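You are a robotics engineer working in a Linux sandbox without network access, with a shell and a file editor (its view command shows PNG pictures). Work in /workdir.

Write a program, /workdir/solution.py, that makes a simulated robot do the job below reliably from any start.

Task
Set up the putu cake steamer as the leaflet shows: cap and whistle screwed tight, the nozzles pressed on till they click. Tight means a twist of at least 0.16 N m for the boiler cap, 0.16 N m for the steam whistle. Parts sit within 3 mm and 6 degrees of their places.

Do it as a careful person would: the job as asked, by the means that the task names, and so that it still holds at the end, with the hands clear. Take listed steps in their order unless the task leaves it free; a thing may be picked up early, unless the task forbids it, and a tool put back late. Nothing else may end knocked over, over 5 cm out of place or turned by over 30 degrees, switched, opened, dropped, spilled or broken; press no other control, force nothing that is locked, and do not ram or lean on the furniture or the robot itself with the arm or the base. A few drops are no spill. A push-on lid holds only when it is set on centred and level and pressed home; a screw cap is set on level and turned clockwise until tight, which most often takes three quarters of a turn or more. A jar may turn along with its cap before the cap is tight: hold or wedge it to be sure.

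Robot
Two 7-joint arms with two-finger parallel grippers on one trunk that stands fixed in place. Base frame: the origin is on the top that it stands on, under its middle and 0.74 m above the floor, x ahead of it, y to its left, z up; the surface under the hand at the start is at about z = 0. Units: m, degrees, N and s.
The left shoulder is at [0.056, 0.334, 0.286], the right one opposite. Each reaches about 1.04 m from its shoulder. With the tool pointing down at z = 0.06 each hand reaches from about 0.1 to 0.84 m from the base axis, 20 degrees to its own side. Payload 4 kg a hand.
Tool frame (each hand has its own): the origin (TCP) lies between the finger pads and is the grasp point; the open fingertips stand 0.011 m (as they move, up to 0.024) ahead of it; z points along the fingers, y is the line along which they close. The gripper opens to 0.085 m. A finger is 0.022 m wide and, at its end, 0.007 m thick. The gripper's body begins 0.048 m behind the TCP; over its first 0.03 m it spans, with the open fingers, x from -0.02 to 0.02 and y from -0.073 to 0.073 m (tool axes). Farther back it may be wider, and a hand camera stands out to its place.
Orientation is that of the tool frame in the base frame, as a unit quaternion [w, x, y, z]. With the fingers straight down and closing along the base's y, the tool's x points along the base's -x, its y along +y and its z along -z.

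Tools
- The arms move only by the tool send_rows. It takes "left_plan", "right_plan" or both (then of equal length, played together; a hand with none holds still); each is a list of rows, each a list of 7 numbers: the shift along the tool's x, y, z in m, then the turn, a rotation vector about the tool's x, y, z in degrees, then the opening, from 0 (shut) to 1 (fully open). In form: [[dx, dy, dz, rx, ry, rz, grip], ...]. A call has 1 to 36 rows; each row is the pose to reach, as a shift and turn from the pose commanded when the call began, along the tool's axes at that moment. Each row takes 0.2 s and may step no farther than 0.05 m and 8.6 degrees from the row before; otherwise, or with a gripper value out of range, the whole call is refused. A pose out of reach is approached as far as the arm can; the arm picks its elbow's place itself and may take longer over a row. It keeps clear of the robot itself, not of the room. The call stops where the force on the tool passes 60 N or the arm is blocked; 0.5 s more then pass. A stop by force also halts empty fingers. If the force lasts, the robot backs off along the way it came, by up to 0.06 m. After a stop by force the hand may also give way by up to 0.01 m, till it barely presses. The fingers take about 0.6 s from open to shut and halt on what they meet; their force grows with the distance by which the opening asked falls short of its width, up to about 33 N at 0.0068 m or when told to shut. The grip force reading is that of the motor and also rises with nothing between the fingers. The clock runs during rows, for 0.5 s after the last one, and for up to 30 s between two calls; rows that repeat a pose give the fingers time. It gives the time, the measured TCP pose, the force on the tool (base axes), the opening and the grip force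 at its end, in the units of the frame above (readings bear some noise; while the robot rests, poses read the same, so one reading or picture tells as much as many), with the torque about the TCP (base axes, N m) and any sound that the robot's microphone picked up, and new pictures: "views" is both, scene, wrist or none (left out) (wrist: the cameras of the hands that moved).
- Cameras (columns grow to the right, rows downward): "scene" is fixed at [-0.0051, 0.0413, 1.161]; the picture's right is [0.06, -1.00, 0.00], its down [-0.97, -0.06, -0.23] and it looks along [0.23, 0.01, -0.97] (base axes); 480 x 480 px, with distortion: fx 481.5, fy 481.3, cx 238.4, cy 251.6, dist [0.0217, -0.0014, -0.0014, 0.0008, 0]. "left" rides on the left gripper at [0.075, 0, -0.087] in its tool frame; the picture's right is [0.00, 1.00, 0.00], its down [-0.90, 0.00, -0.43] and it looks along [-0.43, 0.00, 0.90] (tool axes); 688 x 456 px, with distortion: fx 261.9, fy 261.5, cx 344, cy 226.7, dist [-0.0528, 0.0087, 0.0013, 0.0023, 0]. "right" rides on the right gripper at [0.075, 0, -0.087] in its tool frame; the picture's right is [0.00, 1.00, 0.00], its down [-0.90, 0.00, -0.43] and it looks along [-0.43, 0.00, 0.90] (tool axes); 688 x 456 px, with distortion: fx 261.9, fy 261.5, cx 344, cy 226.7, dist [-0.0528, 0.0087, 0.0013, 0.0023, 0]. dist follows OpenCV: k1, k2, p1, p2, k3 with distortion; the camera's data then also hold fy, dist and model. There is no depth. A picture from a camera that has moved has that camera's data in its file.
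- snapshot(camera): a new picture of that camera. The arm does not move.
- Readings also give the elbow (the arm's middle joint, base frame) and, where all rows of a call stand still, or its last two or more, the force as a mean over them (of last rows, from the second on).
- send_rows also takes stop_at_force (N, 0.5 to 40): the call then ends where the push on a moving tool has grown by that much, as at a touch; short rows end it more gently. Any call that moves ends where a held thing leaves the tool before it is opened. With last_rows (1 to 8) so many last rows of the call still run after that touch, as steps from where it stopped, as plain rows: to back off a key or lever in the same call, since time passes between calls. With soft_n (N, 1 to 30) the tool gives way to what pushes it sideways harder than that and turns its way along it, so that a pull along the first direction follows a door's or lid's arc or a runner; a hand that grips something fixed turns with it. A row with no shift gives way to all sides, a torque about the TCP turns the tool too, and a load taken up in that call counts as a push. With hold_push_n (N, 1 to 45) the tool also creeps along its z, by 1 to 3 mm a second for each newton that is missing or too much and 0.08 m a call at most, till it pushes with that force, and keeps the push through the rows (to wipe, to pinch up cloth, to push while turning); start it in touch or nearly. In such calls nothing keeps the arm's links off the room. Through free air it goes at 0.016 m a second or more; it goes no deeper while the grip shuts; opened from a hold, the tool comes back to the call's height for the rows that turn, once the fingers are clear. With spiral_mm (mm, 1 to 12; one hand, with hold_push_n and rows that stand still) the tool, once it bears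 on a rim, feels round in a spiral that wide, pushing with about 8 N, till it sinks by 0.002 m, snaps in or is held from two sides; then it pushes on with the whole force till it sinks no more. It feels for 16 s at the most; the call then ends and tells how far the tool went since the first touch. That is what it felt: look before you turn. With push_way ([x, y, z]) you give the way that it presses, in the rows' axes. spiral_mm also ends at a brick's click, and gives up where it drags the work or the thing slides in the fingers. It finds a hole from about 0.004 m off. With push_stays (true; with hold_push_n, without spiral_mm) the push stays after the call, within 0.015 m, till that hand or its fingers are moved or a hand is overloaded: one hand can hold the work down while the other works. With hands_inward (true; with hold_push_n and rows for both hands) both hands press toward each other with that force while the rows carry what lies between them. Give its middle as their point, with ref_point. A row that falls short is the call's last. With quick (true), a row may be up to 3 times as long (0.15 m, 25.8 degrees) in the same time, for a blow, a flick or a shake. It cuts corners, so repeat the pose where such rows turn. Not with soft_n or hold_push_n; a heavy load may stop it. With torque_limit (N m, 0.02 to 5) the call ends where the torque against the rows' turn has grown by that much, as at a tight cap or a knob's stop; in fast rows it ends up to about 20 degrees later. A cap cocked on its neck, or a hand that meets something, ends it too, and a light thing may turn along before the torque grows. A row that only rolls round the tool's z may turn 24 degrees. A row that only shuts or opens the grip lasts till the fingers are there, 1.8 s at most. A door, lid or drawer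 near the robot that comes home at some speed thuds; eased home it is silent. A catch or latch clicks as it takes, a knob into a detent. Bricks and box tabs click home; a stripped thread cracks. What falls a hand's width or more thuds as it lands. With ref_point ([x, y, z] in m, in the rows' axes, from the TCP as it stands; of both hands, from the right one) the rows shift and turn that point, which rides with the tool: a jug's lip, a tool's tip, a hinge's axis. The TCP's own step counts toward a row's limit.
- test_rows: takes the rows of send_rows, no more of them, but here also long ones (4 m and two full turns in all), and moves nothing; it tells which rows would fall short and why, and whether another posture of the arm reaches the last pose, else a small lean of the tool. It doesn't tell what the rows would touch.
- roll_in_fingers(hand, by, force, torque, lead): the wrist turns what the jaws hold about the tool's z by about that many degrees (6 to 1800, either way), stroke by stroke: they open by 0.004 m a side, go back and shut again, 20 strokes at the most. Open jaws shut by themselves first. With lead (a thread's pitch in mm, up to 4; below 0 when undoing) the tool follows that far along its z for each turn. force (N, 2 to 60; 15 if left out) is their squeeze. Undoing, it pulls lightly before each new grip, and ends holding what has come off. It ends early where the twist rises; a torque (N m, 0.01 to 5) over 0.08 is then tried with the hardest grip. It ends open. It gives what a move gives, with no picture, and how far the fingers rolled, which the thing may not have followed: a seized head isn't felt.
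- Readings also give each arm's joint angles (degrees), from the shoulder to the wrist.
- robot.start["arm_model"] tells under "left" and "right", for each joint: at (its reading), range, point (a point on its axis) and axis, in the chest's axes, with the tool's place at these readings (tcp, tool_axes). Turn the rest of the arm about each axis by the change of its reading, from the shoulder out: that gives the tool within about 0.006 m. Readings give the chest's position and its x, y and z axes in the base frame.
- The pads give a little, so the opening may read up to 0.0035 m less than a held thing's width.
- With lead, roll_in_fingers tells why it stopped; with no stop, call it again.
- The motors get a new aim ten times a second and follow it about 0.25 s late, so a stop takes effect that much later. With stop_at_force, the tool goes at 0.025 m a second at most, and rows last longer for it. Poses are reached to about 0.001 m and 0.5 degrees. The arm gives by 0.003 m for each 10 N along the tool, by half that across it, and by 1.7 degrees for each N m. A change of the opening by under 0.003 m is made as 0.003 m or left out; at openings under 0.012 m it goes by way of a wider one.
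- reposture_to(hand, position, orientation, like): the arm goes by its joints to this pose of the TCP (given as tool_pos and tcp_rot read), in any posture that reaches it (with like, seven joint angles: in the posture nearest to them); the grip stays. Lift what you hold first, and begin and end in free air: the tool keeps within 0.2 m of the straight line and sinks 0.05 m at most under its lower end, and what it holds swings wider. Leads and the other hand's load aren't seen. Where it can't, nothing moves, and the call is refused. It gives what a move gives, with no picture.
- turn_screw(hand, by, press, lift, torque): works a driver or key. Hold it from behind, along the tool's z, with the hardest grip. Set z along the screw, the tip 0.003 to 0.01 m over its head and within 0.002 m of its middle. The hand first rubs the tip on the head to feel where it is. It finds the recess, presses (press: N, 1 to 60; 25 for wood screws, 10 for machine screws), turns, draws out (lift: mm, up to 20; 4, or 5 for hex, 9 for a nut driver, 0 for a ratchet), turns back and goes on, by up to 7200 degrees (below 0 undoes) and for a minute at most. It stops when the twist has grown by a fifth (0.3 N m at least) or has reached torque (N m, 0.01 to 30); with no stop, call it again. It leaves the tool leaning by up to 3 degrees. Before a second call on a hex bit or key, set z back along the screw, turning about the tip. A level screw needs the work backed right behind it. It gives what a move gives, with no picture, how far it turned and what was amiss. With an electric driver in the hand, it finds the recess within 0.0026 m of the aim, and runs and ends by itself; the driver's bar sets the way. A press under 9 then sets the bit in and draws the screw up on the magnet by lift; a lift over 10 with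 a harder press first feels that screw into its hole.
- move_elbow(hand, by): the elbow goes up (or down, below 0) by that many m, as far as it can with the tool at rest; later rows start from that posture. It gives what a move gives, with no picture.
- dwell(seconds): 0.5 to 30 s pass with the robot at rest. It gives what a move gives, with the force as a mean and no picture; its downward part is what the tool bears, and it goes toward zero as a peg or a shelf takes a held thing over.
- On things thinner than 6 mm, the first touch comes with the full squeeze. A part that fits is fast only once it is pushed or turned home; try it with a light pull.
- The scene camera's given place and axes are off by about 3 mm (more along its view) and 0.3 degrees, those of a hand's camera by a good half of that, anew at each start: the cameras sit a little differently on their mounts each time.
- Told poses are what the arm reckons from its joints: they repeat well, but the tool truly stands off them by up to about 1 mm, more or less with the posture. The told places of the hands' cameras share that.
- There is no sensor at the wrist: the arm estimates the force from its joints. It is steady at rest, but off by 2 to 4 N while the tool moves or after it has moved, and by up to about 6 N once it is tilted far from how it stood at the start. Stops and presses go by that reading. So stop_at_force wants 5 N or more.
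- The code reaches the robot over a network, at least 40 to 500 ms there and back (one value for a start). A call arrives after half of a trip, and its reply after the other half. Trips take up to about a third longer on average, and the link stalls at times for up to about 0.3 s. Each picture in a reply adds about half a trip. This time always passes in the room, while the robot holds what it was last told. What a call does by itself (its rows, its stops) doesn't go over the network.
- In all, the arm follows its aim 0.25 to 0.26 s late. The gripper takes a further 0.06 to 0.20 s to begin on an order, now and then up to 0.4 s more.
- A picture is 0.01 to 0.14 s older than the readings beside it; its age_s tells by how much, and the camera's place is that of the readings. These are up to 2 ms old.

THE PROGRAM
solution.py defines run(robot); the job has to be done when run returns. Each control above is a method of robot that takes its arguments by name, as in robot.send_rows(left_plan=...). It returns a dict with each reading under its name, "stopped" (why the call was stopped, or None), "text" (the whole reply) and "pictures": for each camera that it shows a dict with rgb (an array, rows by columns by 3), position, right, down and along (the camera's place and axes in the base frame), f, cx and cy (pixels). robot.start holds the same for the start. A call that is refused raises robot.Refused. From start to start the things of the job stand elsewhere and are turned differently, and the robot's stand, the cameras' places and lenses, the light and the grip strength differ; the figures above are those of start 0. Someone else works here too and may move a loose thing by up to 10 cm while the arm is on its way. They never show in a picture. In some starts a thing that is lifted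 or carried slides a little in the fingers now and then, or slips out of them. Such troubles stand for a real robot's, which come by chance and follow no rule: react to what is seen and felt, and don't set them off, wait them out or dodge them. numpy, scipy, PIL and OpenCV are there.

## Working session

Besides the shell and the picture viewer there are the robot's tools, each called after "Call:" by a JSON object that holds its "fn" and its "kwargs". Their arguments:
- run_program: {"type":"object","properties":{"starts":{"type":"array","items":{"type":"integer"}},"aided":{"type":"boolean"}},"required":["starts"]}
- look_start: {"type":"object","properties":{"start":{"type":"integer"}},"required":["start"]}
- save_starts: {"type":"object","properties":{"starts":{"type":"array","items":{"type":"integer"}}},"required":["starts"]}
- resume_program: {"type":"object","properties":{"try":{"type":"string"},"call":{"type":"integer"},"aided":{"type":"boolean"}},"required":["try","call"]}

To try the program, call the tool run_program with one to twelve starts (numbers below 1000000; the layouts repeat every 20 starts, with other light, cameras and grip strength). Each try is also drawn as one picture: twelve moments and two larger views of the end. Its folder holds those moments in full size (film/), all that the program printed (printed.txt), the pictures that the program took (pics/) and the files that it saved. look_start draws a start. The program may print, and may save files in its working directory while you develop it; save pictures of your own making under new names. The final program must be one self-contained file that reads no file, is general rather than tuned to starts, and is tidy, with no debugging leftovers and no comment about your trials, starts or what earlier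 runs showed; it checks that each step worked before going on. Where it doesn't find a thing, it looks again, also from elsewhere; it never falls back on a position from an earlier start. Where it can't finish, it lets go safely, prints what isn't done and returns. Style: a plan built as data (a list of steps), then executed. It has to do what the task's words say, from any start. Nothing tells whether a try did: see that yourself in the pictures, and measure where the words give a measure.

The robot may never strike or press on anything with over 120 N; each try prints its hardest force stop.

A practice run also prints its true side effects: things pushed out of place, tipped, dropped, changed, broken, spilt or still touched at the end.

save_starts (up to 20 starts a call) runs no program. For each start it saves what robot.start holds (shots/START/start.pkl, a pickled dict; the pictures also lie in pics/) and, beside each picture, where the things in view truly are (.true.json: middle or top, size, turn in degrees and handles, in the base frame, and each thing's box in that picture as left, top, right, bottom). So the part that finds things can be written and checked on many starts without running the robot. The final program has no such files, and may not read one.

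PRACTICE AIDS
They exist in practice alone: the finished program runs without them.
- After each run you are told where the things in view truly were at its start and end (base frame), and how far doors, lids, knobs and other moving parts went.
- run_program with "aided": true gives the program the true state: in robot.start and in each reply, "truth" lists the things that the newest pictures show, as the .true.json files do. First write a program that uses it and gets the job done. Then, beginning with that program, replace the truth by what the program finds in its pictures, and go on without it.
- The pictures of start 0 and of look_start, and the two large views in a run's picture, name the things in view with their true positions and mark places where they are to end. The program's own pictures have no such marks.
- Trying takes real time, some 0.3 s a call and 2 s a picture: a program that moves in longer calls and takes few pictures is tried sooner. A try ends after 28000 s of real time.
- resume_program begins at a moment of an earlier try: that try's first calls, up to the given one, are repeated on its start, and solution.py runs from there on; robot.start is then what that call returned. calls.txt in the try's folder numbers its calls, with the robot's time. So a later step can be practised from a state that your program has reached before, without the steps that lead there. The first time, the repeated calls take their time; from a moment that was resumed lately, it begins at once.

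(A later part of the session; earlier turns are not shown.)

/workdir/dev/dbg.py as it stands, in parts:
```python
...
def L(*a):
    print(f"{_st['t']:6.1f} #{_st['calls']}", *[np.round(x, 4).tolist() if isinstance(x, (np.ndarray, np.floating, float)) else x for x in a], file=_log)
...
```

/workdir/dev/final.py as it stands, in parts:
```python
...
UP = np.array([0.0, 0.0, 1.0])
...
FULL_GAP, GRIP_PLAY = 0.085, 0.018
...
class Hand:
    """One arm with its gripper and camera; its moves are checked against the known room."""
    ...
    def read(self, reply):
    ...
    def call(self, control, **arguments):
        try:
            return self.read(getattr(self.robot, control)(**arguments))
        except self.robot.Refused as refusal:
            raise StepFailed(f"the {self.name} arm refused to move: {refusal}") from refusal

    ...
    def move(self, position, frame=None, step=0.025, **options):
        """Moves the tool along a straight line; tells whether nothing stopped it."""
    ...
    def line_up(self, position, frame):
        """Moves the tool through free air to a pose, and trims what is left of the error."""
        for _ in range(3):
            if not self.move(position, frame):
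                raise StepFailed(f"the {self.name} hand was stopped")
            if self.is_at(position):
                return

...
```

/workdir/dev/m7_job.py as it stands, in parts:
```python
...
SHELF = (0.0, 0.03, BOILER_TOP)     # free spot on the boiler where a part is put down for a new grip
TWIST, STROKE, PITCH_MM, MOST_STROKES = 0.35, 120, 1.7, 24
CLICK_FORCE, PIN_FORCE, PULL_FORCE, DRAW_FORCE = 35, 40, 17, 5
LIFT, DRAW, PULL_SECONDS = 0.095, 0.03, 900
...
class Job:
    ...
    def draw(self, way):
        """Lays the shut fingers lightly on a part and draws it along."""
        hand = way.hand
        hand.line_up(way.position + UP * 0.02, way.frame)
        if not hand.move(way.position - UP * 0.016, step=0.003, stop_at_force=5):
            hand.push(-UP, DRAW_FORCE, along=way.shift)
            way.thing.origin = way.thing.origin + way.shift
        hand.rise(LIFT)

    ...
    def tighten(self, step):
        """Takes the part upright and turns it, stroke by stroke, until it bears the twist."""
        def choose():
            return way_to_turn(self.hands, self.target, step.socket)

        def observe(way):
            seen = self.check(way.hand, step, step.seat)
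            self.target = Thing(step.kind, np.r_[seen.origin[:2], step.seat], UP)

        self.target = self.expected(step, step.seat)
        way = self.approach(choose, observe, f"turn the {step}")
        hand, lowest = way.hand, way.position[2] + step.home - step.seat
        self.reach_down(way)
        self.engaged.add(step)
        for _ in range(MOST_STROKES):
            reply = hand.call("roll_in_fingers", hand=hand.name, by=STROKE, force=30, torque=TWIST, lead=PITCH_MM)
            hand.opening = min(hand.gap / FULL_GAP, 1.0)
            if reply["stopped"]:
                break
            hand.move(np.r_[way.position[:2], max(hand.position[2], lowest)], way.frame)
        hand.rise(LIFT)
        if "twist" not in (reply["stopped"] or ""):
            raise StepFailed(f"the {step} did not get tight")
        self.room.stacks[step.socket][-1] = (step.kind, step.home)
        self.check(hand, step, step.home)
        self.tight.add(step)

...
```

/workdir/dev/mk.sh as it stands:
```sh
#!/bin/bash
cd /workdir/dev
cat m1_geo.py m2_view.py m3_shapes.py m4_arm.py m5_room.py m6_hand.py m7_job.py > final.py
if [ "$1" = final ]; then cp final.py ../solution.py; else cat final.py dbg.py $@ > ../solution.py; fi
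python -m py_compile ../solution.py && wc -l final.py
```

```bash
cd /workdir/runs; grep -B16 -A12 "FAIL take something" 026_start19/log.txt | cut -c1-230; grep -E "check ok" 026_start16/log.txt | sed -n 5,7p | cut -c1-150
```

```text
 439.6 #107   examine steam whistle [0.386, -0.095] 0.48 TRUE err=[0.1, -0.7, 0.1] tilt=0 yaw=87.0
 439.6 #107 check ok [-0.1696, -0.3918, -0.0827] 0.4 TRUE err=[0.1, -0.7, 0.1] tilt=0 yaw=87.0
 439.6 #107 DONE steam whistle on the stud
 439.6 #107 way left cost 2.1 yaw 150 lean -14 [0.238, 0.2174, 0.0371]  steam nozzle o=[239.9, 215.9, 3.8] a=[-0.004, 0.028, 1.0] TRUE err=[0.8, -0.6, -0.2] tilt=0 yaw=-37.0 cpu 0.9
 442.6 #108     send l  [0.2159, 0.3284, 0.3887] F [0.2, -1.8, -0.1] g 0.0652 q [-1, -22, 0, 108, 0, 94, -32] 
 445.9 #109     repo r  [0.2159, -0.3288, 0.3885] F [2.2, 0.2, -1.0] g 0.0419 q [2, -22, 1, 108, 0, 94, 102] 
 449.4 #110     repo l  [0.2379, 0.2178, 0.1318] F [0.3, -0.6, 0.4] g 0.0652 q [30, 15, -1, 131, 0, 48, -1] 
 449.4 #111 look 19 left
 449.4 #111   examine steam nozzle [0.239, 0.216] 0.61 TRUE err=[0.2, -1.1, -1.1] tilt=0 yaw=-37.0
 449.4 #111   examine steam nozzle [0.32, 0.241] 0.62 TRUE err=[-0.0, -0.8, -1.6] tilt=0 yaw=66.0
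 449.4 #111   examine steam nozzle [0.262, 0.318] 0.66 TRUE err=[0.2, -1.4, -1.0] tilt=0 yaw=3.0
 449.4 #111 way left cost 1.3 yaw 150 lean -14 [0.2374, 0.217, 0.0362]  steam nozzle o=[239.6, 215.4, 2.9] a=[-0.02, 0.025, 0.999] TRUE err=[0.2, -1.1, -1.1] tilt=0 yaw=-37.0 cpu 0.9
 452.2 #112     send l  [0.2376, 0.2172, 0.1311] F [-0.3, -0.9, 0.8] g 0.0652 q [30, 15, -1, 131, 0, 48, -2] 
 456.9 #113     send l {'stop_at_force': 8} [0.2372, 0.2173, 0.0442] F [-0.8, -3.7, 3.0] g 0.0652 q [30, 30, -1, 136, 0, 28, -2] {'stopped': "20 (left hand): touch; the commanded pose now lies on the row's line, as far along as th
 458.2 #114     send l {'stop_at_force': 8} [0.2369, 0.2171, 0.0442] F [-1.4, -3.0, 3.0] g 0.0655 q [30, 30, -1, 136, 0, 28, -2] {'stopped': "2 (left hand): touch; the commanded pose now lies on the row's line, as far along as the
 460.1 #115     send l  [0.2375, 0.2167, 0.1303] F [1.0, -3.7, 0.2] g 0.0652 q [30, 15, -2, 131, 0, 48, -2] 
 460.1 #115 FAIL take something is in the way of the steam nozzle
 461.4 #116     send l  [0.2375, 0.2167, 0.1302] F [1.0, -3.6, 0.2] g 0.0851 q [30, 15, -2, 131, 0, 48, -2] 
 464.2 #117     repo l  [0.207, 0.2157, 0.2334] F [-1.6, 0.0, -1.3] g 0.0851 q [17, -18, -20, 134, -2, 56, -37] 
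 464.2 #118 look 20 left
 468.0 #119     repo l  [0.2023, 0.1862, 0.2336] F [0.6, -0.4, 1.2] g 0.0851 q [27, -14, -21, 132, 1, 56, -48] 
 468.0 #120 look 21 left
 473.1 #121     repo l  [0.1538, 0.1924, 0.2737] F [0.0, -2.6, -0.3] g 0.0851 q [38, -15, -22, 125, 2, 73, -119] 
 473.1 #122 look 22 left
 473.1 #122 confirm True 14 refuted []
 473.1 #122 FIND steam nozzle ('steam nozzle o=[234.5, 185.5, 3.1] a=[0.001, 0.018, 1.0]', 1, 'TRUE err=[-0.5, -1.2, -0.9] tilt=0 yaw=-40.0') cpu 10
 473.1 #122 way left cost 2.6 yaw -60 lean 12 [0.2336, 0.1874, 0.0362]  steam nozzle o=[234.5, 185.5, 3.1] a=[0.001, 0.018, 1.0] TRUE err=[-0.5, -1.2, -0.9] tilt=0 yaw=-40.0 cpu 0.9
 484.0 #123     send l  [0.1538, 0.1925, 0.2735] F [-0.1, -2.6, -0.2] g 0.0652 q [38, -15, -22, 125, 2, 73, -119] 
 487.3 #124     repo l  [0.2332, 0.1872, 0.1306] F [-3.3, -2.9, 0.2] g 0.0652 q [68, 16, 30, 131, -4, 46, -155] 
 278.5 #84 check ok [-0.1613, -0.0488, 0.0468] 0.8 TRUE err=[-0.4, -0.2, 0.1] tilt=0 yaw=106.0
 398.6 #105 check ok [0.225, 0.101, 0.3968] 0.2 TRUE err=[0.2, -0.5, 0.4] tilt=0 yaw=106.0
 432.9 #123 check ok [0.0655, -0.0764, -0.1333] 1.9 TRUE err=[0.1, 0.4, -0.1] tilt=0 yaw=-162.0
```

```bash
cd /workdir/runs; grep -B8 -A14 "FAIL .* slipped" 025_start5/log.txt | grep -v examine | cut -c1-210; echo; grep -B7 "FAIL put .* slipped" 022_start7/log.txt | grep -v examine | cut -c1-250; for d in 025_* 026_*; do echo "$d: unsure $(grep -c UNSURE $d/log.txt) shelf $(grep -c ' shelf' $d/log.txt)"; done
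```

```text
 931.1 #292     repo r  [0.2505, 0.0644, 0.2297] F [0.2, 0.5, 0.4] g 0.0291 q [46, 26, 0, 96, -29, 69, -62] 
 931.1 #293 look 57 right
 931.1 #293 boiler [261.7007, 87.4877, -0.296] -179.71 sup 0.58 629 TRUE err=[-0.3, -0.5, -0.3] tilt=0 yaw=-180.0
 931.1 #293 aim offset [-0.0169, -0.1962, 0.0] UNSURE TRUE err=[-0.9, 0.4, 3.0] tilt=1 yaw=45.0
 931.1 #293 way right cost 6.8 yaw 150 lean -28 [0.2652, 0.0555, 0.1419] shelf   cpu 0.1
 933.1 #294     send r  [0.2649, 0.0553, 0.2295] F [-0.5, 0.1, 0.3] g 0.0291 q [44, 26, 1, 95, -29, 70, -60] 
 934.7 #295     send r  [0.2654, 0.055, 0.1619] F [0.2, -1.9, 0.8] g 0.0 q [43, 32, 0, 100, -31, 61, -55] {'stopped': '4 (right hand): the held thing left the tool', '4 (right hand)': 'the held thing left the t
 937.0 #296     dwel r  [0.2654, 0.055, 0.1619] F [0.1, -2.0, 0.7] g 0.0 q [43, 32, 0, 100, -31, 61, -55] 
 937.0 #296 FAIL put the sieve disc slipped out of the fingers
 938.4 #297     send r  [0.2654, 0.055, 0.1619] F [0.2, -1.9, 0.9] g 0.0483 q [43, 32, 0, 100, -31, 61, -55] 
 940.2 #298     send r  [0.2656, 0.0552, 0.239] F [-0.4, -1.6, -0.9] g 0.0483 q [44, 25, 0, 94, -28, 72, -61] 
 942.1 #299     send l  [0.2162, 0.3285, 0.388] F [0.3, -0.6, -2.0] g 0.0851 q [0, -22, 0, 108, 0, 94, -10] 
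 945.2 #300     repo r  [0.2155, -0.3288, 0.3883] F [2.5, -0.8, -0.4] g 0.0483 q [0, -22, 0, 108, 0, 94, -61] 
 948.5 #301     repo l  [0.261, 0.11, 0.2332] F [0.3, 0.7, 1.6] g 0.0851 q [40, -1, -5, 123, -3, 50, 16] 
 948.5 #302 look 58 left
 950.5 #303     repo l  [0.2602, 0.1115, 0.2332] F [0.2, 1.2, 0.9] g 0.0851 q [40, -1, -5, 123, -3, 50, 16] 
 950.5 #304 look 59 left
 952.9 #305     repo l  [0.1803, 0.1716, 0.2732] F [0.7, 0.4, 0.4] g 0.0851 q [49, -20, -1, 129, -2, 63, 11] 
 952.9 #306 look 60 left
 952.9 #306 confirm True 4 refuted []
 952.9 #306 FIND sieve disc ('sieve disc o=[261.4, 57.4, 115.6] a=[-0.023, 0.002, 1.0]', 1, 'TRUE err=[-0.7, 0.4, 0.1] tilt=0 yaw=45.0') cpu 2
 952.9 #306 way left cost 1.9 yaw 135 lean 0 [0.2613, 0.0574, 0.1406]  sieve disc o=[261.4, 57.4, 115.6] a=[-0.023, 0.002, 1.0] TRUE err=[-0.7, 0.4, 0.1] tilt=0 yaw=45.0 cpu 1.0
 957.2 #307     send l  [0.1806, 0.1714, 0.2731] F [0.9, 0.3, 0.3] g 0.0483 q [49, -19, -1, 128, -2, 63, 11] 

 535.7 #188     send l  [0.1903, 0.4468, 0.0375] F [-0.8, 0.6, 0.2] g 0.0468 q [-22, 39, 20, 132, -11, 40, 21] 
 535.7 #189 look 36 left
 537.6 #190     send l  [0.1903, 0.4464, 0.0574] F [-0.5, 0.7, -0.9] g 0.0468 q [-21, 35, 21, 131, -10, 44, 20] 
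 538.8 #191     send l  [0.1907, 0.4472, 0.1277] F [0.1, 0.0, -1.3] g 0.0183 q [-17, 23, 25, 128, -4, 58, 16] {'stopped': '4 (left hand): the held thing left the tool', '4 (left hand)': 'the held thing left the tool'}
 538.8 #191 took steam nozzle o=[14.5, 0.0, 30.2] a=[-0.469, -0.0, -0.883]
 538.8 #191 way left cost 1.5 yaw -165 lean -28 [0.1632, 0.053, 0.1484]    cpu 0.0
 541.3 #192     repo l  [0.3279, 0.2568, 0.3961] F [-0.4, 0.0, 0.3] g 0.0 q [14, -5, -1, 95, 0, 90, -17] 
 541.3 #192 FAIL put the steam nozzle slipped out of the fingers
025_start10: unsure 0 shelf 0
025_start12: unsure 2 shelf 2
025_start13: unsure 0 shelf 0
025_start5: unsure 8 shelf 8
025_start8: unsure 6 shelf 8
025_start9: unsure 0 shelf 0
026_start15: unsure 4 shelf 4
026_start16: unsure 0 shelf 0
026_start17: unsure 0 shelf 0
026_start18: unsure 0 shelf 0
026_start19: unsure 0 shelf 0
026_start20: unsure 2 shelf 2
```

```bash
cd /workdir/runs; grep -E "aim offset" 025_*/log.txt 026_*/log.txt | grep -c .; grep -E "UNSURE" 025_*/log.txt 026_*/log.txt | sed 's/aim offset \[[^]]*\]//' | cut -c1-120; echo; grep -hE "aim offset" 025_*/log.txt 026_*/log.txt | grep -v UNSURE | sed -E 's/.*err=\[([^]]*)\] tilt=([0-9]+).*/\1, \2/' | python -c "
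import sys,numpy as np
a=np.array([[float(x) for x in l.split(',')] for l in sys.stdin if l[0] in '-0123456789'])
print(len(a),np.percentile(np.hypot(a[:,0],a[:,1]),[50,90,99,100]),np.percentile(abs(a[:,2]),[50,90,99,100]),np.percentile(a[:,3],[50,90,99,100]))"; grep -hE "shelf" 025_start8/log.txt | cut -c1-120
```

```text
191
025_start12/log.txt: 793.5 #322  UNSURE TRUE err=[-0.4, -0.5, 12.9] tilt=1 yaw=120.0
025_start12/log.txt: 795.9 #324  UNSURE TRUE err=[-0.5, -0.4, 12.8] tilt=1 yaw=90.0
025_start5/log.txt: 497.7 #143  UNSURE TRUE err=[0.8, 0.5, 5.4] tilt=4 yaw=131.0
025_start5/log.txt: 500.8 #145  UNSURE TRUE err=[1.4, 1.0, 6.0] tilt=5 yaw=146.0
025_start5/log.txt: 565.4 #177  UNSURE TRUE err=[0.4, -0.4, 1.5] tilt=3 yaw=-94.0
025_start5/log.txt: 568.6 #179  UNSURE TRUE err=[0.8, -0.1, 2.8] tilt=3 yaw=-64.0
025_start5/log.txt: 598.1 #195  UNSURE TRUE err=[0.9, -0.1, 2.6] tilt=2 yaw=-79.0
025_start5/log.txt: 600.8 #197  UNSURE TRUE err=[0.9, 0.1, 2.2] tilt=2 yaw=-64.0
025_start5/log.txt: 928.4 #291  UNSURE TRUE err=[-1.0, -0.3, 3.5] tilt=2 yaw=60.0
025_start5/log.txt: 931.1 #293  UNSURE TRUE err=[-0.9, 0.4, 3.0] tilt=1 yaw=45.0
025_start8/log.txt: 579.5 #200  UNSURE TRUE err=[0.3, -1.4, -0.0] tilt=1 yaw=46.0
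025_start8/log.txt: 583.8 #204  UNSURE TRUE err=[1.6, -0.1, -0.1] tilt=1 yaw=91.0
025_start8/log.txt: 739.7 #288  UNSURE TRUE err=[-0.8, -0.1, 31.3] tilt=1 yaw=75.0
025_start8/log.txt: 743.4 #292  UNSURE TRUE err=[-1.6, 0.9, 31.0] tilt=1 yaw=60.0
025_start8/log.txt: 770.7 #309  UNSURE TRUE err=[-2.6, 0.1, 6.2] tilt=2 yaw=60.0
025_start8/log.txt: 772.9 #311  UNSURE TRUE err=[-2.9, -0.5, 6.3] tilt=2 yaw=45.0
026_start15/log.txt:  62.1 #21  UNSURE TRUE err=[-0.4, -1.2, -5.6] tilt=2 yaw=0.0
026_start15/log.txt:  67.1 #26  UNSURE TRUE err=[-0.3, -0.9, -5.7] tilt=2 yaw=0.0
026_start15/log.txt: 631.4 #200  UNSURE TRUE err=[0.7, 0.5, 5.3] tilt=3 yaw=-154.0
026_start15/log.txt: 635.1 #203  UNSURE TRUE err=[0.0, 1.1, 4.8] tilt=3 yaw=-124.0
026_start20/log.txt: 724.1 #257  UNSURE TRUE err=[-1.2, -0.3, -1.6] tilt=1 yaw=122.0
026_start20/log.txt: 727.9 #260  UNSURE TRUE err=[-1.0, -0.6, -1.4] tilt=1 yaw=137.0

169 [0.82462113 1.5        2.45487587 2.58069758] [0.4   1.1   3.532 3.7  ] [ 0.    1.   31.04 97.  ]
 226.7 #64 way left cost 11.2 yaw 147 lean -8 [0.3328, -0.0986, 0.1442] shelf   cpu 0.1
 231.2 #67 way left cost 10.3 yaw 147 lean -8 [0.3333, -0.0999, 0.1441] shelf   cpu 0.1
 579.5 #200 way right cost 8.6 yaw -15 lean 45 [0.3437, -0.1024, 0.1406] shelf   cpu 0.1
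 583.8 #204 way right cost 8.5 yaw -15 lean 45 [0.3436, -0.1025, 0.1406] shelf   cpu 0.1
 739.7 #288 way right cost 6.7 yaw -165 lean 0 [0.3337, -0.1001, 0.1782] shelf   cpu 0.1
 743.4 #292 way right cost 6.6 yaw -165 lean 0 [0.3332, -0.0997, 0.1781] shelf   cpu 0.1
 770.7 #309 way right cost 6.7 yaw -180 lean 2 [0.3332, -0.1001, 0.1783] shelf   cpu 0.1
 772.9 #311 way right cost 6.0 yaw 180 lean 2 [0.3331, -0.0997, 0.1782] shelf   cpu 0.1
```

```bash
cd /workdir/dev; export OMP_NUM_THREADS=1; python - <<'E'
def sub(f,a,b,n=1):
    s=open(f).read(); assert s.count(a)==n,(f,a,s.count(a)); open(f,'w').write(s.replace(a,b))
sub('m7_job.py','''TWIST, STROKE, PITCH_MM, MOST_STROKES = 0.35, 120, 1.7, 24
''','''# The twist that ends the screwing, stroke by stroke. A weak grip slips before it reaches the first figure,
# so later strokes ask for less, though still for more than "tight" needs.
TWISTS = [0.35] * 13 + [0.28] * 5 + [0.22] * 6
STROKE, PITCH_MM = 120, 1.7
''')
sub('m7_job.py','''        for _ in range(MOST_STROKES):
''','''        for twist in TWISTS:
''')
sub('m7_job.py','torque=TWIST, lead','torque=twist, lead')
sub('m7_job.py','''        hand.line_up(way.position + UP * 0.02, way.frame)
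        hand.move(way.position - UP * 0.012, step=0.002, stop_at_force=6)
''','''        hand.line_up(way.position + UP * 0.045, way.frame)
        hand.move(way.position - UP * 0.012, step=0.002, stop_at_force=6)
''')
E
cat > inj.py <<'E'

# ======== drop injection (debug only)
_rng = np.random.default_rng()
_inj = {'n': 0, 'p': 0.16, 'most': 6}
def _maybe_drop(hand, where, p=1.0):
    if hand.held and hand.other.post is None and _inj['n'] < _inj['most'] and _rng.random() < _inj['p'] * p:
        _inj['n'] += 1
        L('INJECT', where, hand.held.kind.name, hand.position)
        g = min(1.0, (hand.gap + 0.008) / FULL_GAP)
        hand.robot.send_rows(**{hand.name + '_plan': [[0, 0, 0, 0, 0, 0, g]] * 2}, views='none')
        hand.call('send_rows', **{hand.name + '_plan': [[0, 0, 0, 0, 0, 0, 0.0]]}, views='none')
_gal, _sw = Job.grip_and_lift, Hand.swing_to
def _gal2(self, way):
    _gal(self, way); _maybe_drop(way.hand, 'lift')
def _sw2(self, posture, halvings=3):
    if self.held and halvings == 3 and np.abs(posture - self.posture).max() > 0.3:
        _sw(self, self.posture + (posture - self.posture) * _rng.uniform(0.3, 1.0)); _maybe_drop(self, 'carry', 1.3)
    _sw(self, posture, halvings)
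Job.grip_and_lift, Hand.swing_to = _gal2, _sw2
E
./mk.sh inj.py
```

```text
2035 final.py
```

Call:
{"fn": "run_program", "kwargs": {"starts": [22,24,26,29,33,36], "aided": true}}

```text
start 22: the program ran to its end; ended at 1046 s after 488 calls; force stops 0; side effects: putu whistle was dropped, not set down; putu nozzle2 was dropped, not set down; picture: runs/027_start22/film.png
truly, at the start (base frame, m): steamer boiler middle [0.372, -0.012, 0.068], turned -89.0 degrees; sieve disc middle [0.223, -0.264, 0.01], turned -19.0 degrees; green bamboo tube middle [0.329, -0.358, 0.042], turned -4.0 degrees; yellow bamboo tube middle [0.261, -0.361, 0.042], turned -10.0 degrees; sieve disc middle [0.273, -0.274, 0.01], turned 15.0 degrees; green bamboo tube middle [0.41, -0.406, 0.042], turned -25.0 degrees; sieve disc middle [0.346, -0.241, 0.01], turned 102.0 degrees; yellow bamboo tube middle [0.32, -0.446, 0.042], turned 84.0 degrees; boiler cap middle [0.324, 0.403, 0.012], turned 79.0 degrees; steam whistle middle [0.408, 0.369, 0.016], turned 118.0 degrees; steam nozzle middle [0.24, 0.39, 0.022], turned 180.0 degrees; steam nozzle middle [0.41, 0.265, 0.022], turned 32.0 degrees; steam nozzle middle [0.239, 0.294, 0.022], turned -62.0 degrees; steam nozzle middle [0.323, 0.168, 0.022], turned 73.0 degrees; steamer leaflet middle [0.588, 0.261, 0.133], turned -89.0 degrees; white tray middle [0.315, 0.29, 0.007], turned -90.0 degrees
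truly, at the end (base frame, m): steamer boiler middle [0.372, -0.012, 0.068], turned -89.0 degrees; sieve disc middle [0.331, -0.043, 0.142], turned 56.0 degrees; green bamboo tube middle [0.329, 0.08, 0.174], turned 11.0 degrees; yellow bamboo tube middle [0.331, 0.018, 0.174], turned 79.0 degrees; sieve disc middle [0.33, 0.019, 0.142], turned 90.0 degrees; green bamboo tube middle [0.331, -0.044, 0.174], turned 65.0 degrees; sieve disc middle [0.329, 0.081, 0.142], turned 131.0 degrees; yellow bamboo tube middle [0.332, -0.106, 0.174], turned 174.0 degrees; boiler cap middle [0.416, 0.064, 0.131], turned 52.0 degrees; steam whistle middle [0.418, -0.086, 0.154], turned -128.0 degrees; steam nozzle middle [0.331, -0.105, 0.133], turned -151.0 degrees; steam nozzle middle [0.33, 0.019, 0.133], turned -29.0 degrees; steam nozzle middle [0.331, -0.043, 0.133], turned 175.0 degrees; steam nozzle middle [0.329, 0.081, 0.133], turned 29.0 degrees; black tray middle [0.315, -0.32, 0.007], turned -90.0 degrees; white tray middle [0.315, 0.29, 0.007], turned -90.0 degrees
the steam whistle slipped out of the fingers; looking for it
the steam whistle slipped out of the fingers; looking for it
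the steam whistle slipped out of the fingers; looking for it
the steam nozzle slipped out of the fingers; looking for it
the steam nozzle slipped out of the fingers; looking for it
the sieve disc slipped out of the fingers; looking for it
The steamer is set up.

start 24: the program ran to its end; ended at 955 s after 384 calls; force stops 0; side effects: none; picture: runs/027_start24/film.png
truly, at the start (base frame, m): steamer boiler middle [0.327, -0.017, 0.068], turned 172.0 degrees; sieve disc middle [0.222, -0.348, 0.01], turned -179.0 degrees; green bamboo tube middle [0.323, -0.263, 0.042], turned -52.0 degrees; sieve disc middle [0.244, -0.269, 0.01], turned 33.0 degrees; yellow bamboo tube middle [0.353, -0.408, 0.042], turned -116.0 degrees; sieve disc middle [0.078, -0.246, 0.006], turned -102.0 degrees; green bamboo tube middle [0.401, -0.267, 0.042], turned 96.0 degrees; sieve disc middle [0.292, -0.381, 0.01], turned 91.0 degrees; yellow bamboo tube middle [0.426, -0.401, 0.042], turned -25.0 degrees; boiler cap middle [0.339, 0.348, 0.012], turned -19.0 degrees; steam whistle middle [0.419, 0.319, 0.016], turned 110.0 degrees; steam nozzle middle [0.239, 0.339, 0.022], turned 147.0 degrees; steam nozzle middle [0.383, 0.484, 0.018], turned 168.0 degrees; steam nozzle middle [0.24, 0.256, 0.022], turned 180.0 degrees; steam nozzle middle [0.381, 0.165, 0.022], turned 147.0 degrees; steamer leaflet middle [0.599, 0.31, 0.133], turned -88.0 degrees
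truly, at the end (base frame, m): steamer boiler middle [0.326, -0.018, 0.068], turned 172.0 degrees; sieve disc middle [0.222, -0.348, 0.01], turned -179.0 degrees; green bamboo tube middle [0.323, -0.263, 0.042], turned -52.0 degrees; sieve disc middle [0.244, -0.269, 0.01], turned 33.0 degrees; yellow bamboo tube middle [0.353, -0.408, 0.042], turned -116.0 degrees; sieve disc middle [0.078, -0.246, 0.006], turned -102.0 degrees; green bamboo tube middle [0.401, -0.267, 0.042], turned 96.0 degrees; sieve disc middle [0.292, -0.381, 0.01], turned 91.0 degrees; yellow bamboo tube middle [0.426, -0.401, 0.042], turned -25.0 degrees; boiler cap middle [0.394, -0.073, 0.131], turned -20.0 degrees; steam whistle middle [0.246, -0.052, 0.154], turned 165.0 degrees; steam nozzle middle [0.109, 0.378, 0.021], turned -166.0 degrees; steam nozzle middle [0.302, 0.028, 0.133], turned 32.0 degrees; steam nozzle middle [0.363, 0.019, 0.133], turned -133.0 degrees; steam nozzle middle [0.424, 0.01, 0.133], turned 80.0 degrees; black tray middle [0.319, -0.315, 0.007], turned -88.0 degrees
the boiler cap slipped out of the fingers; looking for it
the steam whistle slipped out of the fingers; looking for it
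the steam nozzle slipped out of the fingers; looking for it
the steam nozzle slipped out of the fingers; looking for it
the steam nozzle slipped out of the fingers; looking for it
no hand can take the steam nozzle; trying again
no hand can take the steam nozzle; trying again
no hand can take the steam nozzle; trying again
no hand can take the steam nozzle; trying again
no hand can take the steam nozzle; trying again
no hand can take the steam nozzle; trying again
no hand can take the steam nozzle; trying again
no hand can take the steam nozzle; trying again
no hand can take the steam nozzle; trying again
no hand can take the steam nozzle; trying again
no hand can take the steam nozzle; trying again
no hand can take the steam nozzle; trying again
no hand can take the steam nozzle; trying again
no hand can take the steam nozzle; trying again
no hand can take the steam nozzle; trying again
no hand can take the steam nozzle; trying again
no hand can take the steam nozzle; trying again
no hand can take the steam nozzle; trying again
Giving up: the steam nozzle on the stub 4 keeps failing.
Not done: steam nozzle on the stub 4; sieve disc on the stub 1; sieve disc on the stub 2; sieve disc on the stub 3; sieve disc on the stub 4; green tube on the stub 1; green tube on the stub 3; yellow tube on the stub 2; yellow tube on the stub 4

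start 26: the program ran to its end; ended at 2057 s after 830 calls; force stops 0; side effects: none; picture: runs/027_start26/film.png
truly, at the start (base frame, m): steamer boiler middle [0.362, -0.049, 0.068], turned 179.0 degrees; sieve disc middle [0.19, -0.221, 0.01], turned 180.0 degrees; green bamboo tube middle [0.374, -0.307, 0.042], turned 49.0 degrees; sieve disc middle [0.055, -0.227, 0.006], turned 44.0 degrees; yellow bamboo tube middle [0.35, -0.42, 0.042], turned 180.0 degrees; sieve disc middle [0.189, -0.294, 0.01], turned 128.0 degrees; green bamboo tube middle [0.362, -0.235, 0.042], turned -53.0 degrees; sieve disc middle [0.272, -0.274, 0.01], turned -121.0 degrees; yellow bamboo tube middle [0.24, -0.412, 0.042], turned -120.0 degrees; boiler cap middle [0.289, 0.494, 0.008], turned -46.0 degrees; steam whistle middle [0.317, 0.234, 0.016], turned 36.0 degrees; steam nozzle middle [0.19, 0.39, 0.022], turned 180.0 degrees; steam nozzle middle [0.344, 0.159, 0.022], turned -27.0 degrees; steam nozzle middle [0.19, 0.256, 0.022], turned 180.0 degrees; steam nozzle middle [0.304, 0.319, 0.022], turned -75.0 degrees; steamer leaflet middle [0.554, 0.295, 0.133], turned -87.0 degrees
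truly, at the end (base frame, m): steamer boiler middle [0.362, -0.05, 0.068], turned 179.0 degrees; green bamboo tube middle [0.332, -0.007, 0.174], turned 93.0 degrees; sieve disc middle [0.27, -0.006, 0.142], turned -30.0 degrees; yellow bamboo tube middle [0.395, -0.008, 0.174], turned -135.0 degrees; green bamboo tube middle [0.456, -0.009, 0.174], turned -74.0 degrees; yellow bamboo tube middle [0.27, -0.005, 0.174], turned -95.0 degrees; boiler cap middle [0.437, -0.096, 0.131], turned -164.0 degrees; steam whistle middle [0.287, -0.094, 0.154], turned -164.0 degrees; steam nozzle middle [0.332, -0.008, 0.133], turned 159.0 degrees; steam nozzle middle [0.456, -0.009, 0.133], turned -18.0 degrees; steam nozzle middle [0.27, -0.007, 0.133], turned 50.0 degrees; steam nozzle middle [0.394, -0.008, 0.133], turned -135.0 degrees; black tray middle [0.263, -0.325, 0.007], turned -91.0 degrees; white tray middle [0.264, 0.295, 0.007], turned -91.0 degrees
the steam whistle slipped out of the fingers; looking for it
the steam whistle slipped out of the fingers; looking for it
the fingers missed the steam whistle; trying again
the fingers missed the steam nozzle; trying again
the steam nozzle slipped out of the fingers; looking for it
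the steam nozzle slipped out of the fingers; looking for it
the steam nozzle slipped out of the fingers; looking for it
the steam nozzle slipped out of the fingers; looking for it
the steam nozzle slipped out of the fingers; looking for it
the steam nozzle slipped out of the fingers; looking for it
the steam nozzle slipped out of the fingers; looking for it
the fingers missed the steam nozzle; trying again
the steam nozzle slipped out of the fingers; looking for it
the fingers missed the steam nozzle; trying again
The steamer is set up.

start 29: the program ran to its end; ended at 1267 s after 550 calls; force stops 0; side effects: none; picture: runs/027_start29/film.png
truly, at the start (base frame, m): steamer boiler middle [0.241, 0.091, 0.068], turned -175.0 degrees; sieve disc middle [0.227, -0.152, 0.01], turned 31.0 degrees; green bamboo tube middle [0.405, -0.128, 0.042], turned 162.0 degrees; sieve disc middle [0.123, -0.186, 0.006], turned -160.0 degrees; yellow bamboo tube middle [0.426, -0.343, 0.042], turned 180.0 degrees; sieve disc middle [0.198, -0.254, 0.01], turned 15.0 degrees; green bamboo tube middle [0.317, -0.286, 0.042], turned 127.0 degrees; sieve disc middle [0.321, -0.118, 0.01], turned 159.0 degrees; yellow bamboo tube middle [0.331, -0.201, 0.042], turned 107.0 degrees; boiler cap middle [0.351, 0.504, 0.012], turned -140.0 degrees; steam whistle middle [0.422, 0.377, 0.016], turned -92.0 degrees; steam nozzle middle [0.24, 0.49, 0.022], turned 180.0 degrees; steam nozzle middle [0.284, 0.381, 0.022], turned -157.0 degrees; steam nozzle middle [0.245, 0.294, 0.022], turned 176.0 degrees; steam nozzle middle [0.395, 0.266, 0.022], turned -40.0 degrees; steamer leaflet middle [0.584, 0.31, 0.133], turned -88.0 degrees
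truly, at the end (base frame, m): steamer boiler middle [0.241, 0.091, 0.068], turned -175.0 degrees; sieve disc middle [0.144, 0.125, 0.142], turned 1.0 degrees; green bamboo tube middle [0.329, 0.141, 0.174], turned 177.0 degrees; sieve disc middle [0.268, 0.136, 0.142], turned 140.0 degrees; yellow bamboo tube middle [0.144, 0.125, 0.174], turned -150.0 degrees; sieve disc middle [0.207, 0.13, 0.142], turned -15.0 degrees; green bamboo tube middle [0.207, 0.131, 0.174], turned 141.0 degrees; sieve disc middle [0.33, 0.141, 0.142], turned -143.0 degrees; yellow bamboo tube middle [0.268, 0.136, 0.174], turned 152.0 degrees; boiler cap middle [0.319, 0.053, 0.131], turned -170.0 degrees; steam whistle middle [0.17, 0.04, 0.154], turned -64.0 degrees; steam nozzle middle [0.144, 0.125, 0.133], turned 136.0 degrees; steam nozzle middle [0.206, 0.13, 0.133], turned -45.0 degrees; steam nozzle middle [0.268, 0.136, 0.133], turned -109.0 degrees; steam nozzle middle [0.33, 0.141, 0.133], turned -25.0 degrees; white tray middle [0.315, 0.39, 0.007], turned -90.0 degrees
the boiler cap slipped out of the fingers; looking for it
the boiler cap slipped out of the fingers; looking for it
the boiler cap slipped out of the fingers; looking for it
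the steam nozzle slipped out of the fingers; looking for it
the steam nozzle slipped out of the fingers; looking for it
the sieve disc slipped out of the fingers; looking for it
The steamer is set up.

start 33: the program ran to its end; ended at 1100 s after 534 calls; force stops 0; side effects: none; picture: runs/027_start33/film.png
truly, at the start (base frame, m): steamer boiler middle [0.376, 0.085, 0.068], turned -90.0 degrees; sieve disc middle [0.233, -0.257, 0.01], turned 13.0 degrees; green bamboo tube middle [0.313, -0.11, 0.042], turned -44.0 degrees; sieve disc middle [0.125, -0.27, 0.006], turned -112.0 degrees; yellow bamboo tube middle [0.366, -0.272, 0.042], turned 139.0 degrees; sieve disc middle [0.164, -0.189, 0.006], turned 96.0 degrees; green bamboo tube middle [0.373, -0.182, 0.042], turned -19.0 degrees; sieve disc middle [0.244, -0.342, 0.01], turned 82.0 degrees; yellow bamboo tube middle [0.305, -0.191, 0.042], turned -68.0 degrees; boiler cap middle [0.342, 0.509, 0.012], turned -139.0 degrees; steam whistle middle [0.432, 0.469, 0.016], turned -82.0 degrees; steam nozzle middle [0.24, 0.49, 0.022], turned 180.0 degrees; steam nozzle middle [0.416, 0.263, 0.022], turned -9.0 degrees; steam nozzle middle [0.235, 0.41, 0.022], turned 49.0 degrees; steam nozzle middle [0.352, 0.258, 0.022], turned -94.0 degrees; steamer leaflet middle [0.606, 0.376, 0.133], turned -88.0 degrees
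truly, at the end (base frame, m): steamer boiler middle [0.376, 0.085, 0.068], turned -90.0 degrees; sieve disc middle [0.335, 0.117, 0.142], turned -62.0 degrees; green bamboo tube middle [0.332, 0.177, 0.174], turned -144.0 degrees; sieve disc middle [0.334, 0.054, 0.142], turned 160.0 degrees; yellow bamboo tube middle [0.333, -0.007, 0.174], turned 145.0 degrees; sieve disc middle [0.334, 0.178, 0.142], turned 36.0 degrees; green bamboo tube middle [0.334, 0.056, 0.174], turned 12.0 degrees; yellow bamboo tube middle [0.334, 0.118, 0.174], turned -52.0 degrees; boiler cap middle [0.421, 0.16, 0.131], turned -169.0 degrees; steam whistle middle [0.42, 0.01, 0.154], turned 64.0 degrees; steam nozzle middle [0.333, -0.008, 0.133], turned 30.0 degrees; steam nozzle middle [0.334, 0.178, 0.133], turned -69.0 degrees; steam nozzle middle [0.334, 0.054, 0.133], turned -71.0 degrees; steam nozzle middle [0.334, 0.116, 0.133], turned -94.0 degrees; white tray middle [0.316, 0.39, 0.007], turned -90.0 degrees; black tray middle [0.315, -0.22, 0.007], turned -90.0 degrees
the fingers missed the steam nozzle; trying again
the steam nozzle slipped out of the fingers; looking for it
the sieve disc slipped out of the fingers; looking for it
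the sieve disc slipped out of the fingers; looking for it
the green tube slipped out of the fingers; looking for it
the yellow tube slipped out of the fingers; looking for it
the yellow tube slipped out of the fingers; looking for it
The steamer is set up.

start 36: the program ran to its end; ended at 1296 s after 536 calls; force stops 0; side effects: none; picture: runs/027_start36/film.png
truly, at the start (base frame, m): steamer boiler middle [0.342, -0.153, 0.068], turned -1.0 degrees; sieve disc middle [0.266, -0.35, 0.01], turned 102.0 degrees; green bamboo tube middle [0.36, -0.311, 0.042], turned -48.0 degrees; sieve disc middle [0.195, -0.387, 0.01], turned 13.0 degrees; yellow bamboo tube middle [0.405, -0.469, 0.042], turned 126.0 degrees; sieve disc middle [0.283, -0.433, 0.01], turned -152.0 degrees; green bamboo tube middle [0.413, -0.396, 0.042], turned -134.0 degrees; sieve disc middle [0.255, -0.514, 0.01], turned -81.0 degrees; yellow bamboo tube middle [0.328, -0.509, 0.042], turned -163.0 degrees; boiler cap middle [0.258, 0.401, 0.008], turned 106.0 degrees; steam whistle middle [0.421, 0.082, 0.015], turned 126.0 degrees; steam nozzle middle [0.24, 0.29, 0.022], turned 180.0 degrees; steam nozzle middle [0.348, 0.398, 0.018], turned 58.0 degrees; steam nozzle middle [0.243, 0.181, 0.022], turned -90.0 degrees; steam nozzle middle [0.27, 0.066, 0.022], turned -102.0 degrees; steamer leaflet middle [0.589, 0.215, 0.133], turned -94.0 degrees
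truly, at the end (base frame, m): steamer boiler middle [0.342, -0.153, 0.068], turned -1.0 degrees; sieve disc middle [0.248, -0.193, 0.142], turned 117.0 degrees; green bamboo tube middle [0.359, -0.31, 0.042], turned -48.0 degrees; sieve disc middle [0.31, -0.193, 0.142], turned -1.0 degrees; yellow bamboo tube middle [0.405, -0.469, 0.042], turned 126.0 degrees; sieve disc middle [0.401, -0.358, 0.01], turned -155.0 degrees; green bamboo tube middle [0.413, -0.396, 0.042], turned -134.0 degrees; sieve disc middle [0.372, -0.195, 0.142], turned 23.0 degrees; yellow bamboo tube middle [0.328, -0.509, 0.042], turned -163.0 degrees; boiler cap middle [0.268, -0.106, 0.131], turned 142.0 degrees; steam whistle middle [0.418, -0.109, 0.154], turned 103.0 degrees; steam nozzle middle [0.434, -0.197, 0.133], turned 40.0 degrees; steam nozzle middle [0.372, -0.195, 0.133], turned 88.0 degrees; steam nozzle middle [0.31, -0.194, 0.133], turned -75.0 degrees; steam nozzle middle [0.248, -0.193, 0.133], turned -59.0 degrees; black tray middle [0.307, -0.427, 0.007], turned -86.0 degrees
the boiler cap slipped out of the fingers; looking for it
the steam nozzle slipped out of the fingers; looking for it
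the steam nozzle slipped out of the fingers; looking for it
the steam nozzle slipped out of the fingers; looking for it
the sieve disc slipped out of the fingers; looking for it
the sieve disc slipped out of the fingers; looking for it
no hand can take the sieve disc; trying again
no hand can take the sieve disc; trying again
no hand can take the sieve disc; trying again
no hand can take the sieve disc; trying again
no hand can take the sieve disc; trying again
no hand can take the sieve disc; trying again
no hand can take the sieve disc; trying again
no hand can take the sieve disc; trying again
no hand can take the sieve disc; trying again
no hand can take the sieve disc; trying again
no hand can take the sieve disc; trying again
no hand can take the sieve disc; trying again
no hand can take the sieve disc; trying again
no hand can take the sieve disc; trying again
no hand can take the sieve disc; trying again
no hand can take the sieve disc; trying again
Giving up: the sieve disc on the stub 4 keeps failing.
Not done: sieve disc on the stub 4; green tube on the stub 1; green tube on the stub 3; yellow tube on the stub 2; yellow tube on the stub 4
```

```bash
cd /workdir/runs; grep -n -E "INJECT|FAIL|FIND|DRAW|DONE|shelf" 027_start26/log.txt | sed -E 's/cpu [0-9.]+//; s/steam //g' | cut -c1-170 | sed -n 1,62p
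```

```text
78: 211.7 #56 DONE boiler cap on the neck
94: 238.2 #66 FAIL take the whistle slipped out of the fingers
105: 250.4 #75 FIND whistle ('whistle o=[293.8, 209.3, 18.6] a=[0.734, 0.67, -0.112]', 96, 'TRUE err=[0.5, -0.2, -1.3] tilt=97 yaw=-16.0') 
129: 291.5 #90 INJECT carry whistle [0.3316, -0.0743, 0.3635]
132: 295.0 #92 FAIL put the whistle slipped out of the fingers
146: 319.0 #104 FIND whistle ('whistle o=[379.6, -150.9, 15.1] a=[0.957, -0.275, -0.095]', 95, 'TRUE err=[-1.0, 0.5, -0.3] tilt=97 yaw=92.0') 
159: 344.6 #111 DRAW [0.0212, -0.0212, 0.0]
185: 376.2 #123 DRAW [0.0212, -0.0212, 0.0]
203: 396.9 #132 FAIL take the fingers missed the whistle
212: 405.5 #139 FIND whistle ('whistle o=[395.6, -148.0, 15.2] a=[0.941, -0.324, -0.097]', 96, 'TRUE err=[-0.4, 0.6, -0.2] tilt=97 yaw=72.0') 
226: 438.0 #147 DRAW [0.0212, -0.0212, 0.0]
252: 474.8 #159 DRAW [0.0212, -0.0212, 0.0]
331: 660.3 #210 DONE whistle on the stud
351: 689.2 #223 FAIL take the fingers missed the nozzle
360: 697.7 #230 FIND nozzle ('nozzle o=[318.2, 225.7, 2.0] a=[0.006, 0.003, 1.0]', 0, 'TRUE err=[1.3, -0.2, -2.0] tilt=0 yaw=-27.0') 
375: 721.6 #239 FAIL take the nozzle slipped out of the fingers
386: 732.6 #248 FIND nozzle ('nozzle o=[313.2, 224.1, 2.7] a=[0.011, 0.009, 1.0]', 1, 'TRUE err=[1.4, 0.3, -1.3] tilt=0 yaw=-25.0') 
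400: 755.8 #256 INJECT lift nozzle [0.3134, 0.2256, 0.132]
403: 758.7 #258 FAIL take the nozzle slipped out of the fingers
414: 769.5 #267 FIND nozzle ('nozzle o=[327.1, 225.3, 12.5] a=[-0.623, -0.468, 0.626]', 51, 'TRUE err=[1.9, 0.9, -1.2] tilt=50 yaw=-38.0') 
428: 794.6 #275 INJECT lift nozzle [0.3165, 0.2168, 0.1357]
431: 797.7 #277 FAIL take the nozzle slipped out of the fingers
442: 810.0 #286 FIND nozzle ('nozzle o=[337.6, 218.0, 13.0] a=[0.057, -0.787, 0.615]', 52, 'TRUE err=[0.6, 0.9, -0.9] tilt=50 yaw=-53.0') 
472: 854.0 #304 DONE nozzle on the stub 1
490: 881.6 #316 INJECT lift nozzle [0.192, 0.2553, 0.1312]
493: 884.6 #318 FAIL take the nozzle slipped out of the fingers
505: 903.1 #328 FIND nozzle ('nozzle o=[187.9, 256.4, 3.0] a=[-0.008, 0.023, 1.0]', 1, 'TRUE err=[0.8, -0.2, -1.0] tilt=0 yaw=-170.0') 
524: 937.1 #340 INJECT carry nozzle [0.3921, 0.0231, 0.2448]
527: 939.8 #342 FAIL put the nozzle slipped out of the fingers
541: 957.3 #353 FIND nozzle ('nozzle o=[377.0, 330.9, 34.0] a=[-0.108, -0.577, -0.809]', 144, 'TRUE err=[1.1, -0.5, -0.6] tilt=145 yaw=105.0') 
572: 998.0 #370 DONE nozzle on the stub 2
590:1026.8 #383 FAIL take the nozzle slipped out of the fingers
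601:1044.2 #392 FIND nozzle ('nozzle o=[195.5, 384.9, 2.6] a=[-0.008, 0.003, 1.0]', 0, 'TRUE err=[1.4, -0.0, -1.4] tilt=0 yaw=174.0') 
630:1088.2 #409 DONE nozzle on the stub 3
653:1150.7 #424 way left cost 10.4 yaw -91 lean -38 [0.3636, -0.0665, 0.1445] shelf   
668:1169.5 #434 way left cost 9.1 yaw -91 lean -38 [0.363, -0.0666, 0.1443] shelf   
691:1213.3 #451 FAIL put the nozzle slipped out of the fingers
703:1230.0 #461 FIND nozzle ('nozzle o=[265.8, 110.5, 30.8] a=[0.166, -0.538, -0.827]', 146, 'TRUE err=[0.8, 0.8, -0.1] tilt=145 yaw=-55.0') 
717:1263.2 #469 DRAW [0.0212, -0.0212, 0.0]
736:1285.7 #480 FAIL take the fingers missed the nozzle
746:1298.5 #488 FIND nozzle ('nozzle o=[295.9, 90.4, 30.9] a=[-0.564, 0.018, -0.825]', 146, 'TRUE err=[0.7, 0.8, 0.1] tilt=145 yaw=-62.0') 
760:1326.9 #496 DRAW [0.0212, -0.0212, 0.0]
782:1350.0 #510 FIND nozzle ('nozzle o=[293.6, 77.7, 30.7] a=[-0.465, 0.332, -0.82]', 145, 'TRUE err=[1.2, -0.4, -0.1] tilt=145 yaw=-53.0') 
796:1384.1 #518 DRAW [0.0212, 0.0212, 0.0]
815:1409.5 #531 FIND nozzle ('nozzle o=[311.0, 87.1, 30.8] a=[-0.546, 0.166, -0.821]', 145, 'TRUE err=[1.1, 0.1, 0.0] tilt=145 yaw=-67.0') 
830:1442.3 #540 DRAW [0.0212, -0.0212, 0.0]
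846:1458.7 #550 FIND nozzle ('nozzle o=[301.6, 61.0, 30.5] a=[-0.076, 0.561, -0.824]', 146, 'TRUE err=[1.2, 0.1, -0.3] tilt=145 yaw=-33.0') 
860:1492.3 #560 INJECT lift nozzle [0.3023, 0.0806, 0.1237]
863:1495.2 #562 FAIL take the nozzle slipped out of the fingers
877:1517.5 #573 FIND nozzle ('nozzle o=[260.1, 327.0, 33.5] a=[-0.415, 0.401, -0.817]', 145, 'TRUE err=[1.6, 0.2, -1.2] tilt=145 yaw=34.0') 
890:1560.5 #580 DRAW [-0.0, -0.03, 0.0]
908:1590.2 #590 FAIL take the fingers missed the nozzle
917:1598.2 #597 FIND nozzle ('nozzle o=[262.7, 309.5, 34.0] a=[0.272, 0.467, -0.842]', 147, 'TRUE err=[0.5, -0.1, -1.1] tilt=145 yaw=41.0') 
931:1632.0 #605 way left cost 11.6 yaw -91 lean -49 [0.3629, -0.0656, 0.1416] shelf   
941:1643.8 #612 way left cost 10.9 yaw -91 lean -49 [0.3632, -0.0651, 0.1416] shelf   
978:1701.4 #637 DONE nozzle on the stub 4
1019:1744.0 #661 DONE sieve disc on the stub 1
1052:1781.0 #681 DONE sieve disc on the stub 2
1084:1815.8 #701 DONE sieve disc on the stub 3
1108:1849.3 #719 FIND sieve disc ('sieve disc o=[54.7, -226.5, 0.1] a=[-0.002, 0.002, 1.0]', 0, 'TRUE err=[-0.3, 0.5, -0.4] tilt=0 yaw=44.0') 
1141:1904.2 #740 DONE sieve disc on the stub 4
1175:1940.3 #760 DONE green tube on the stub 1
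```

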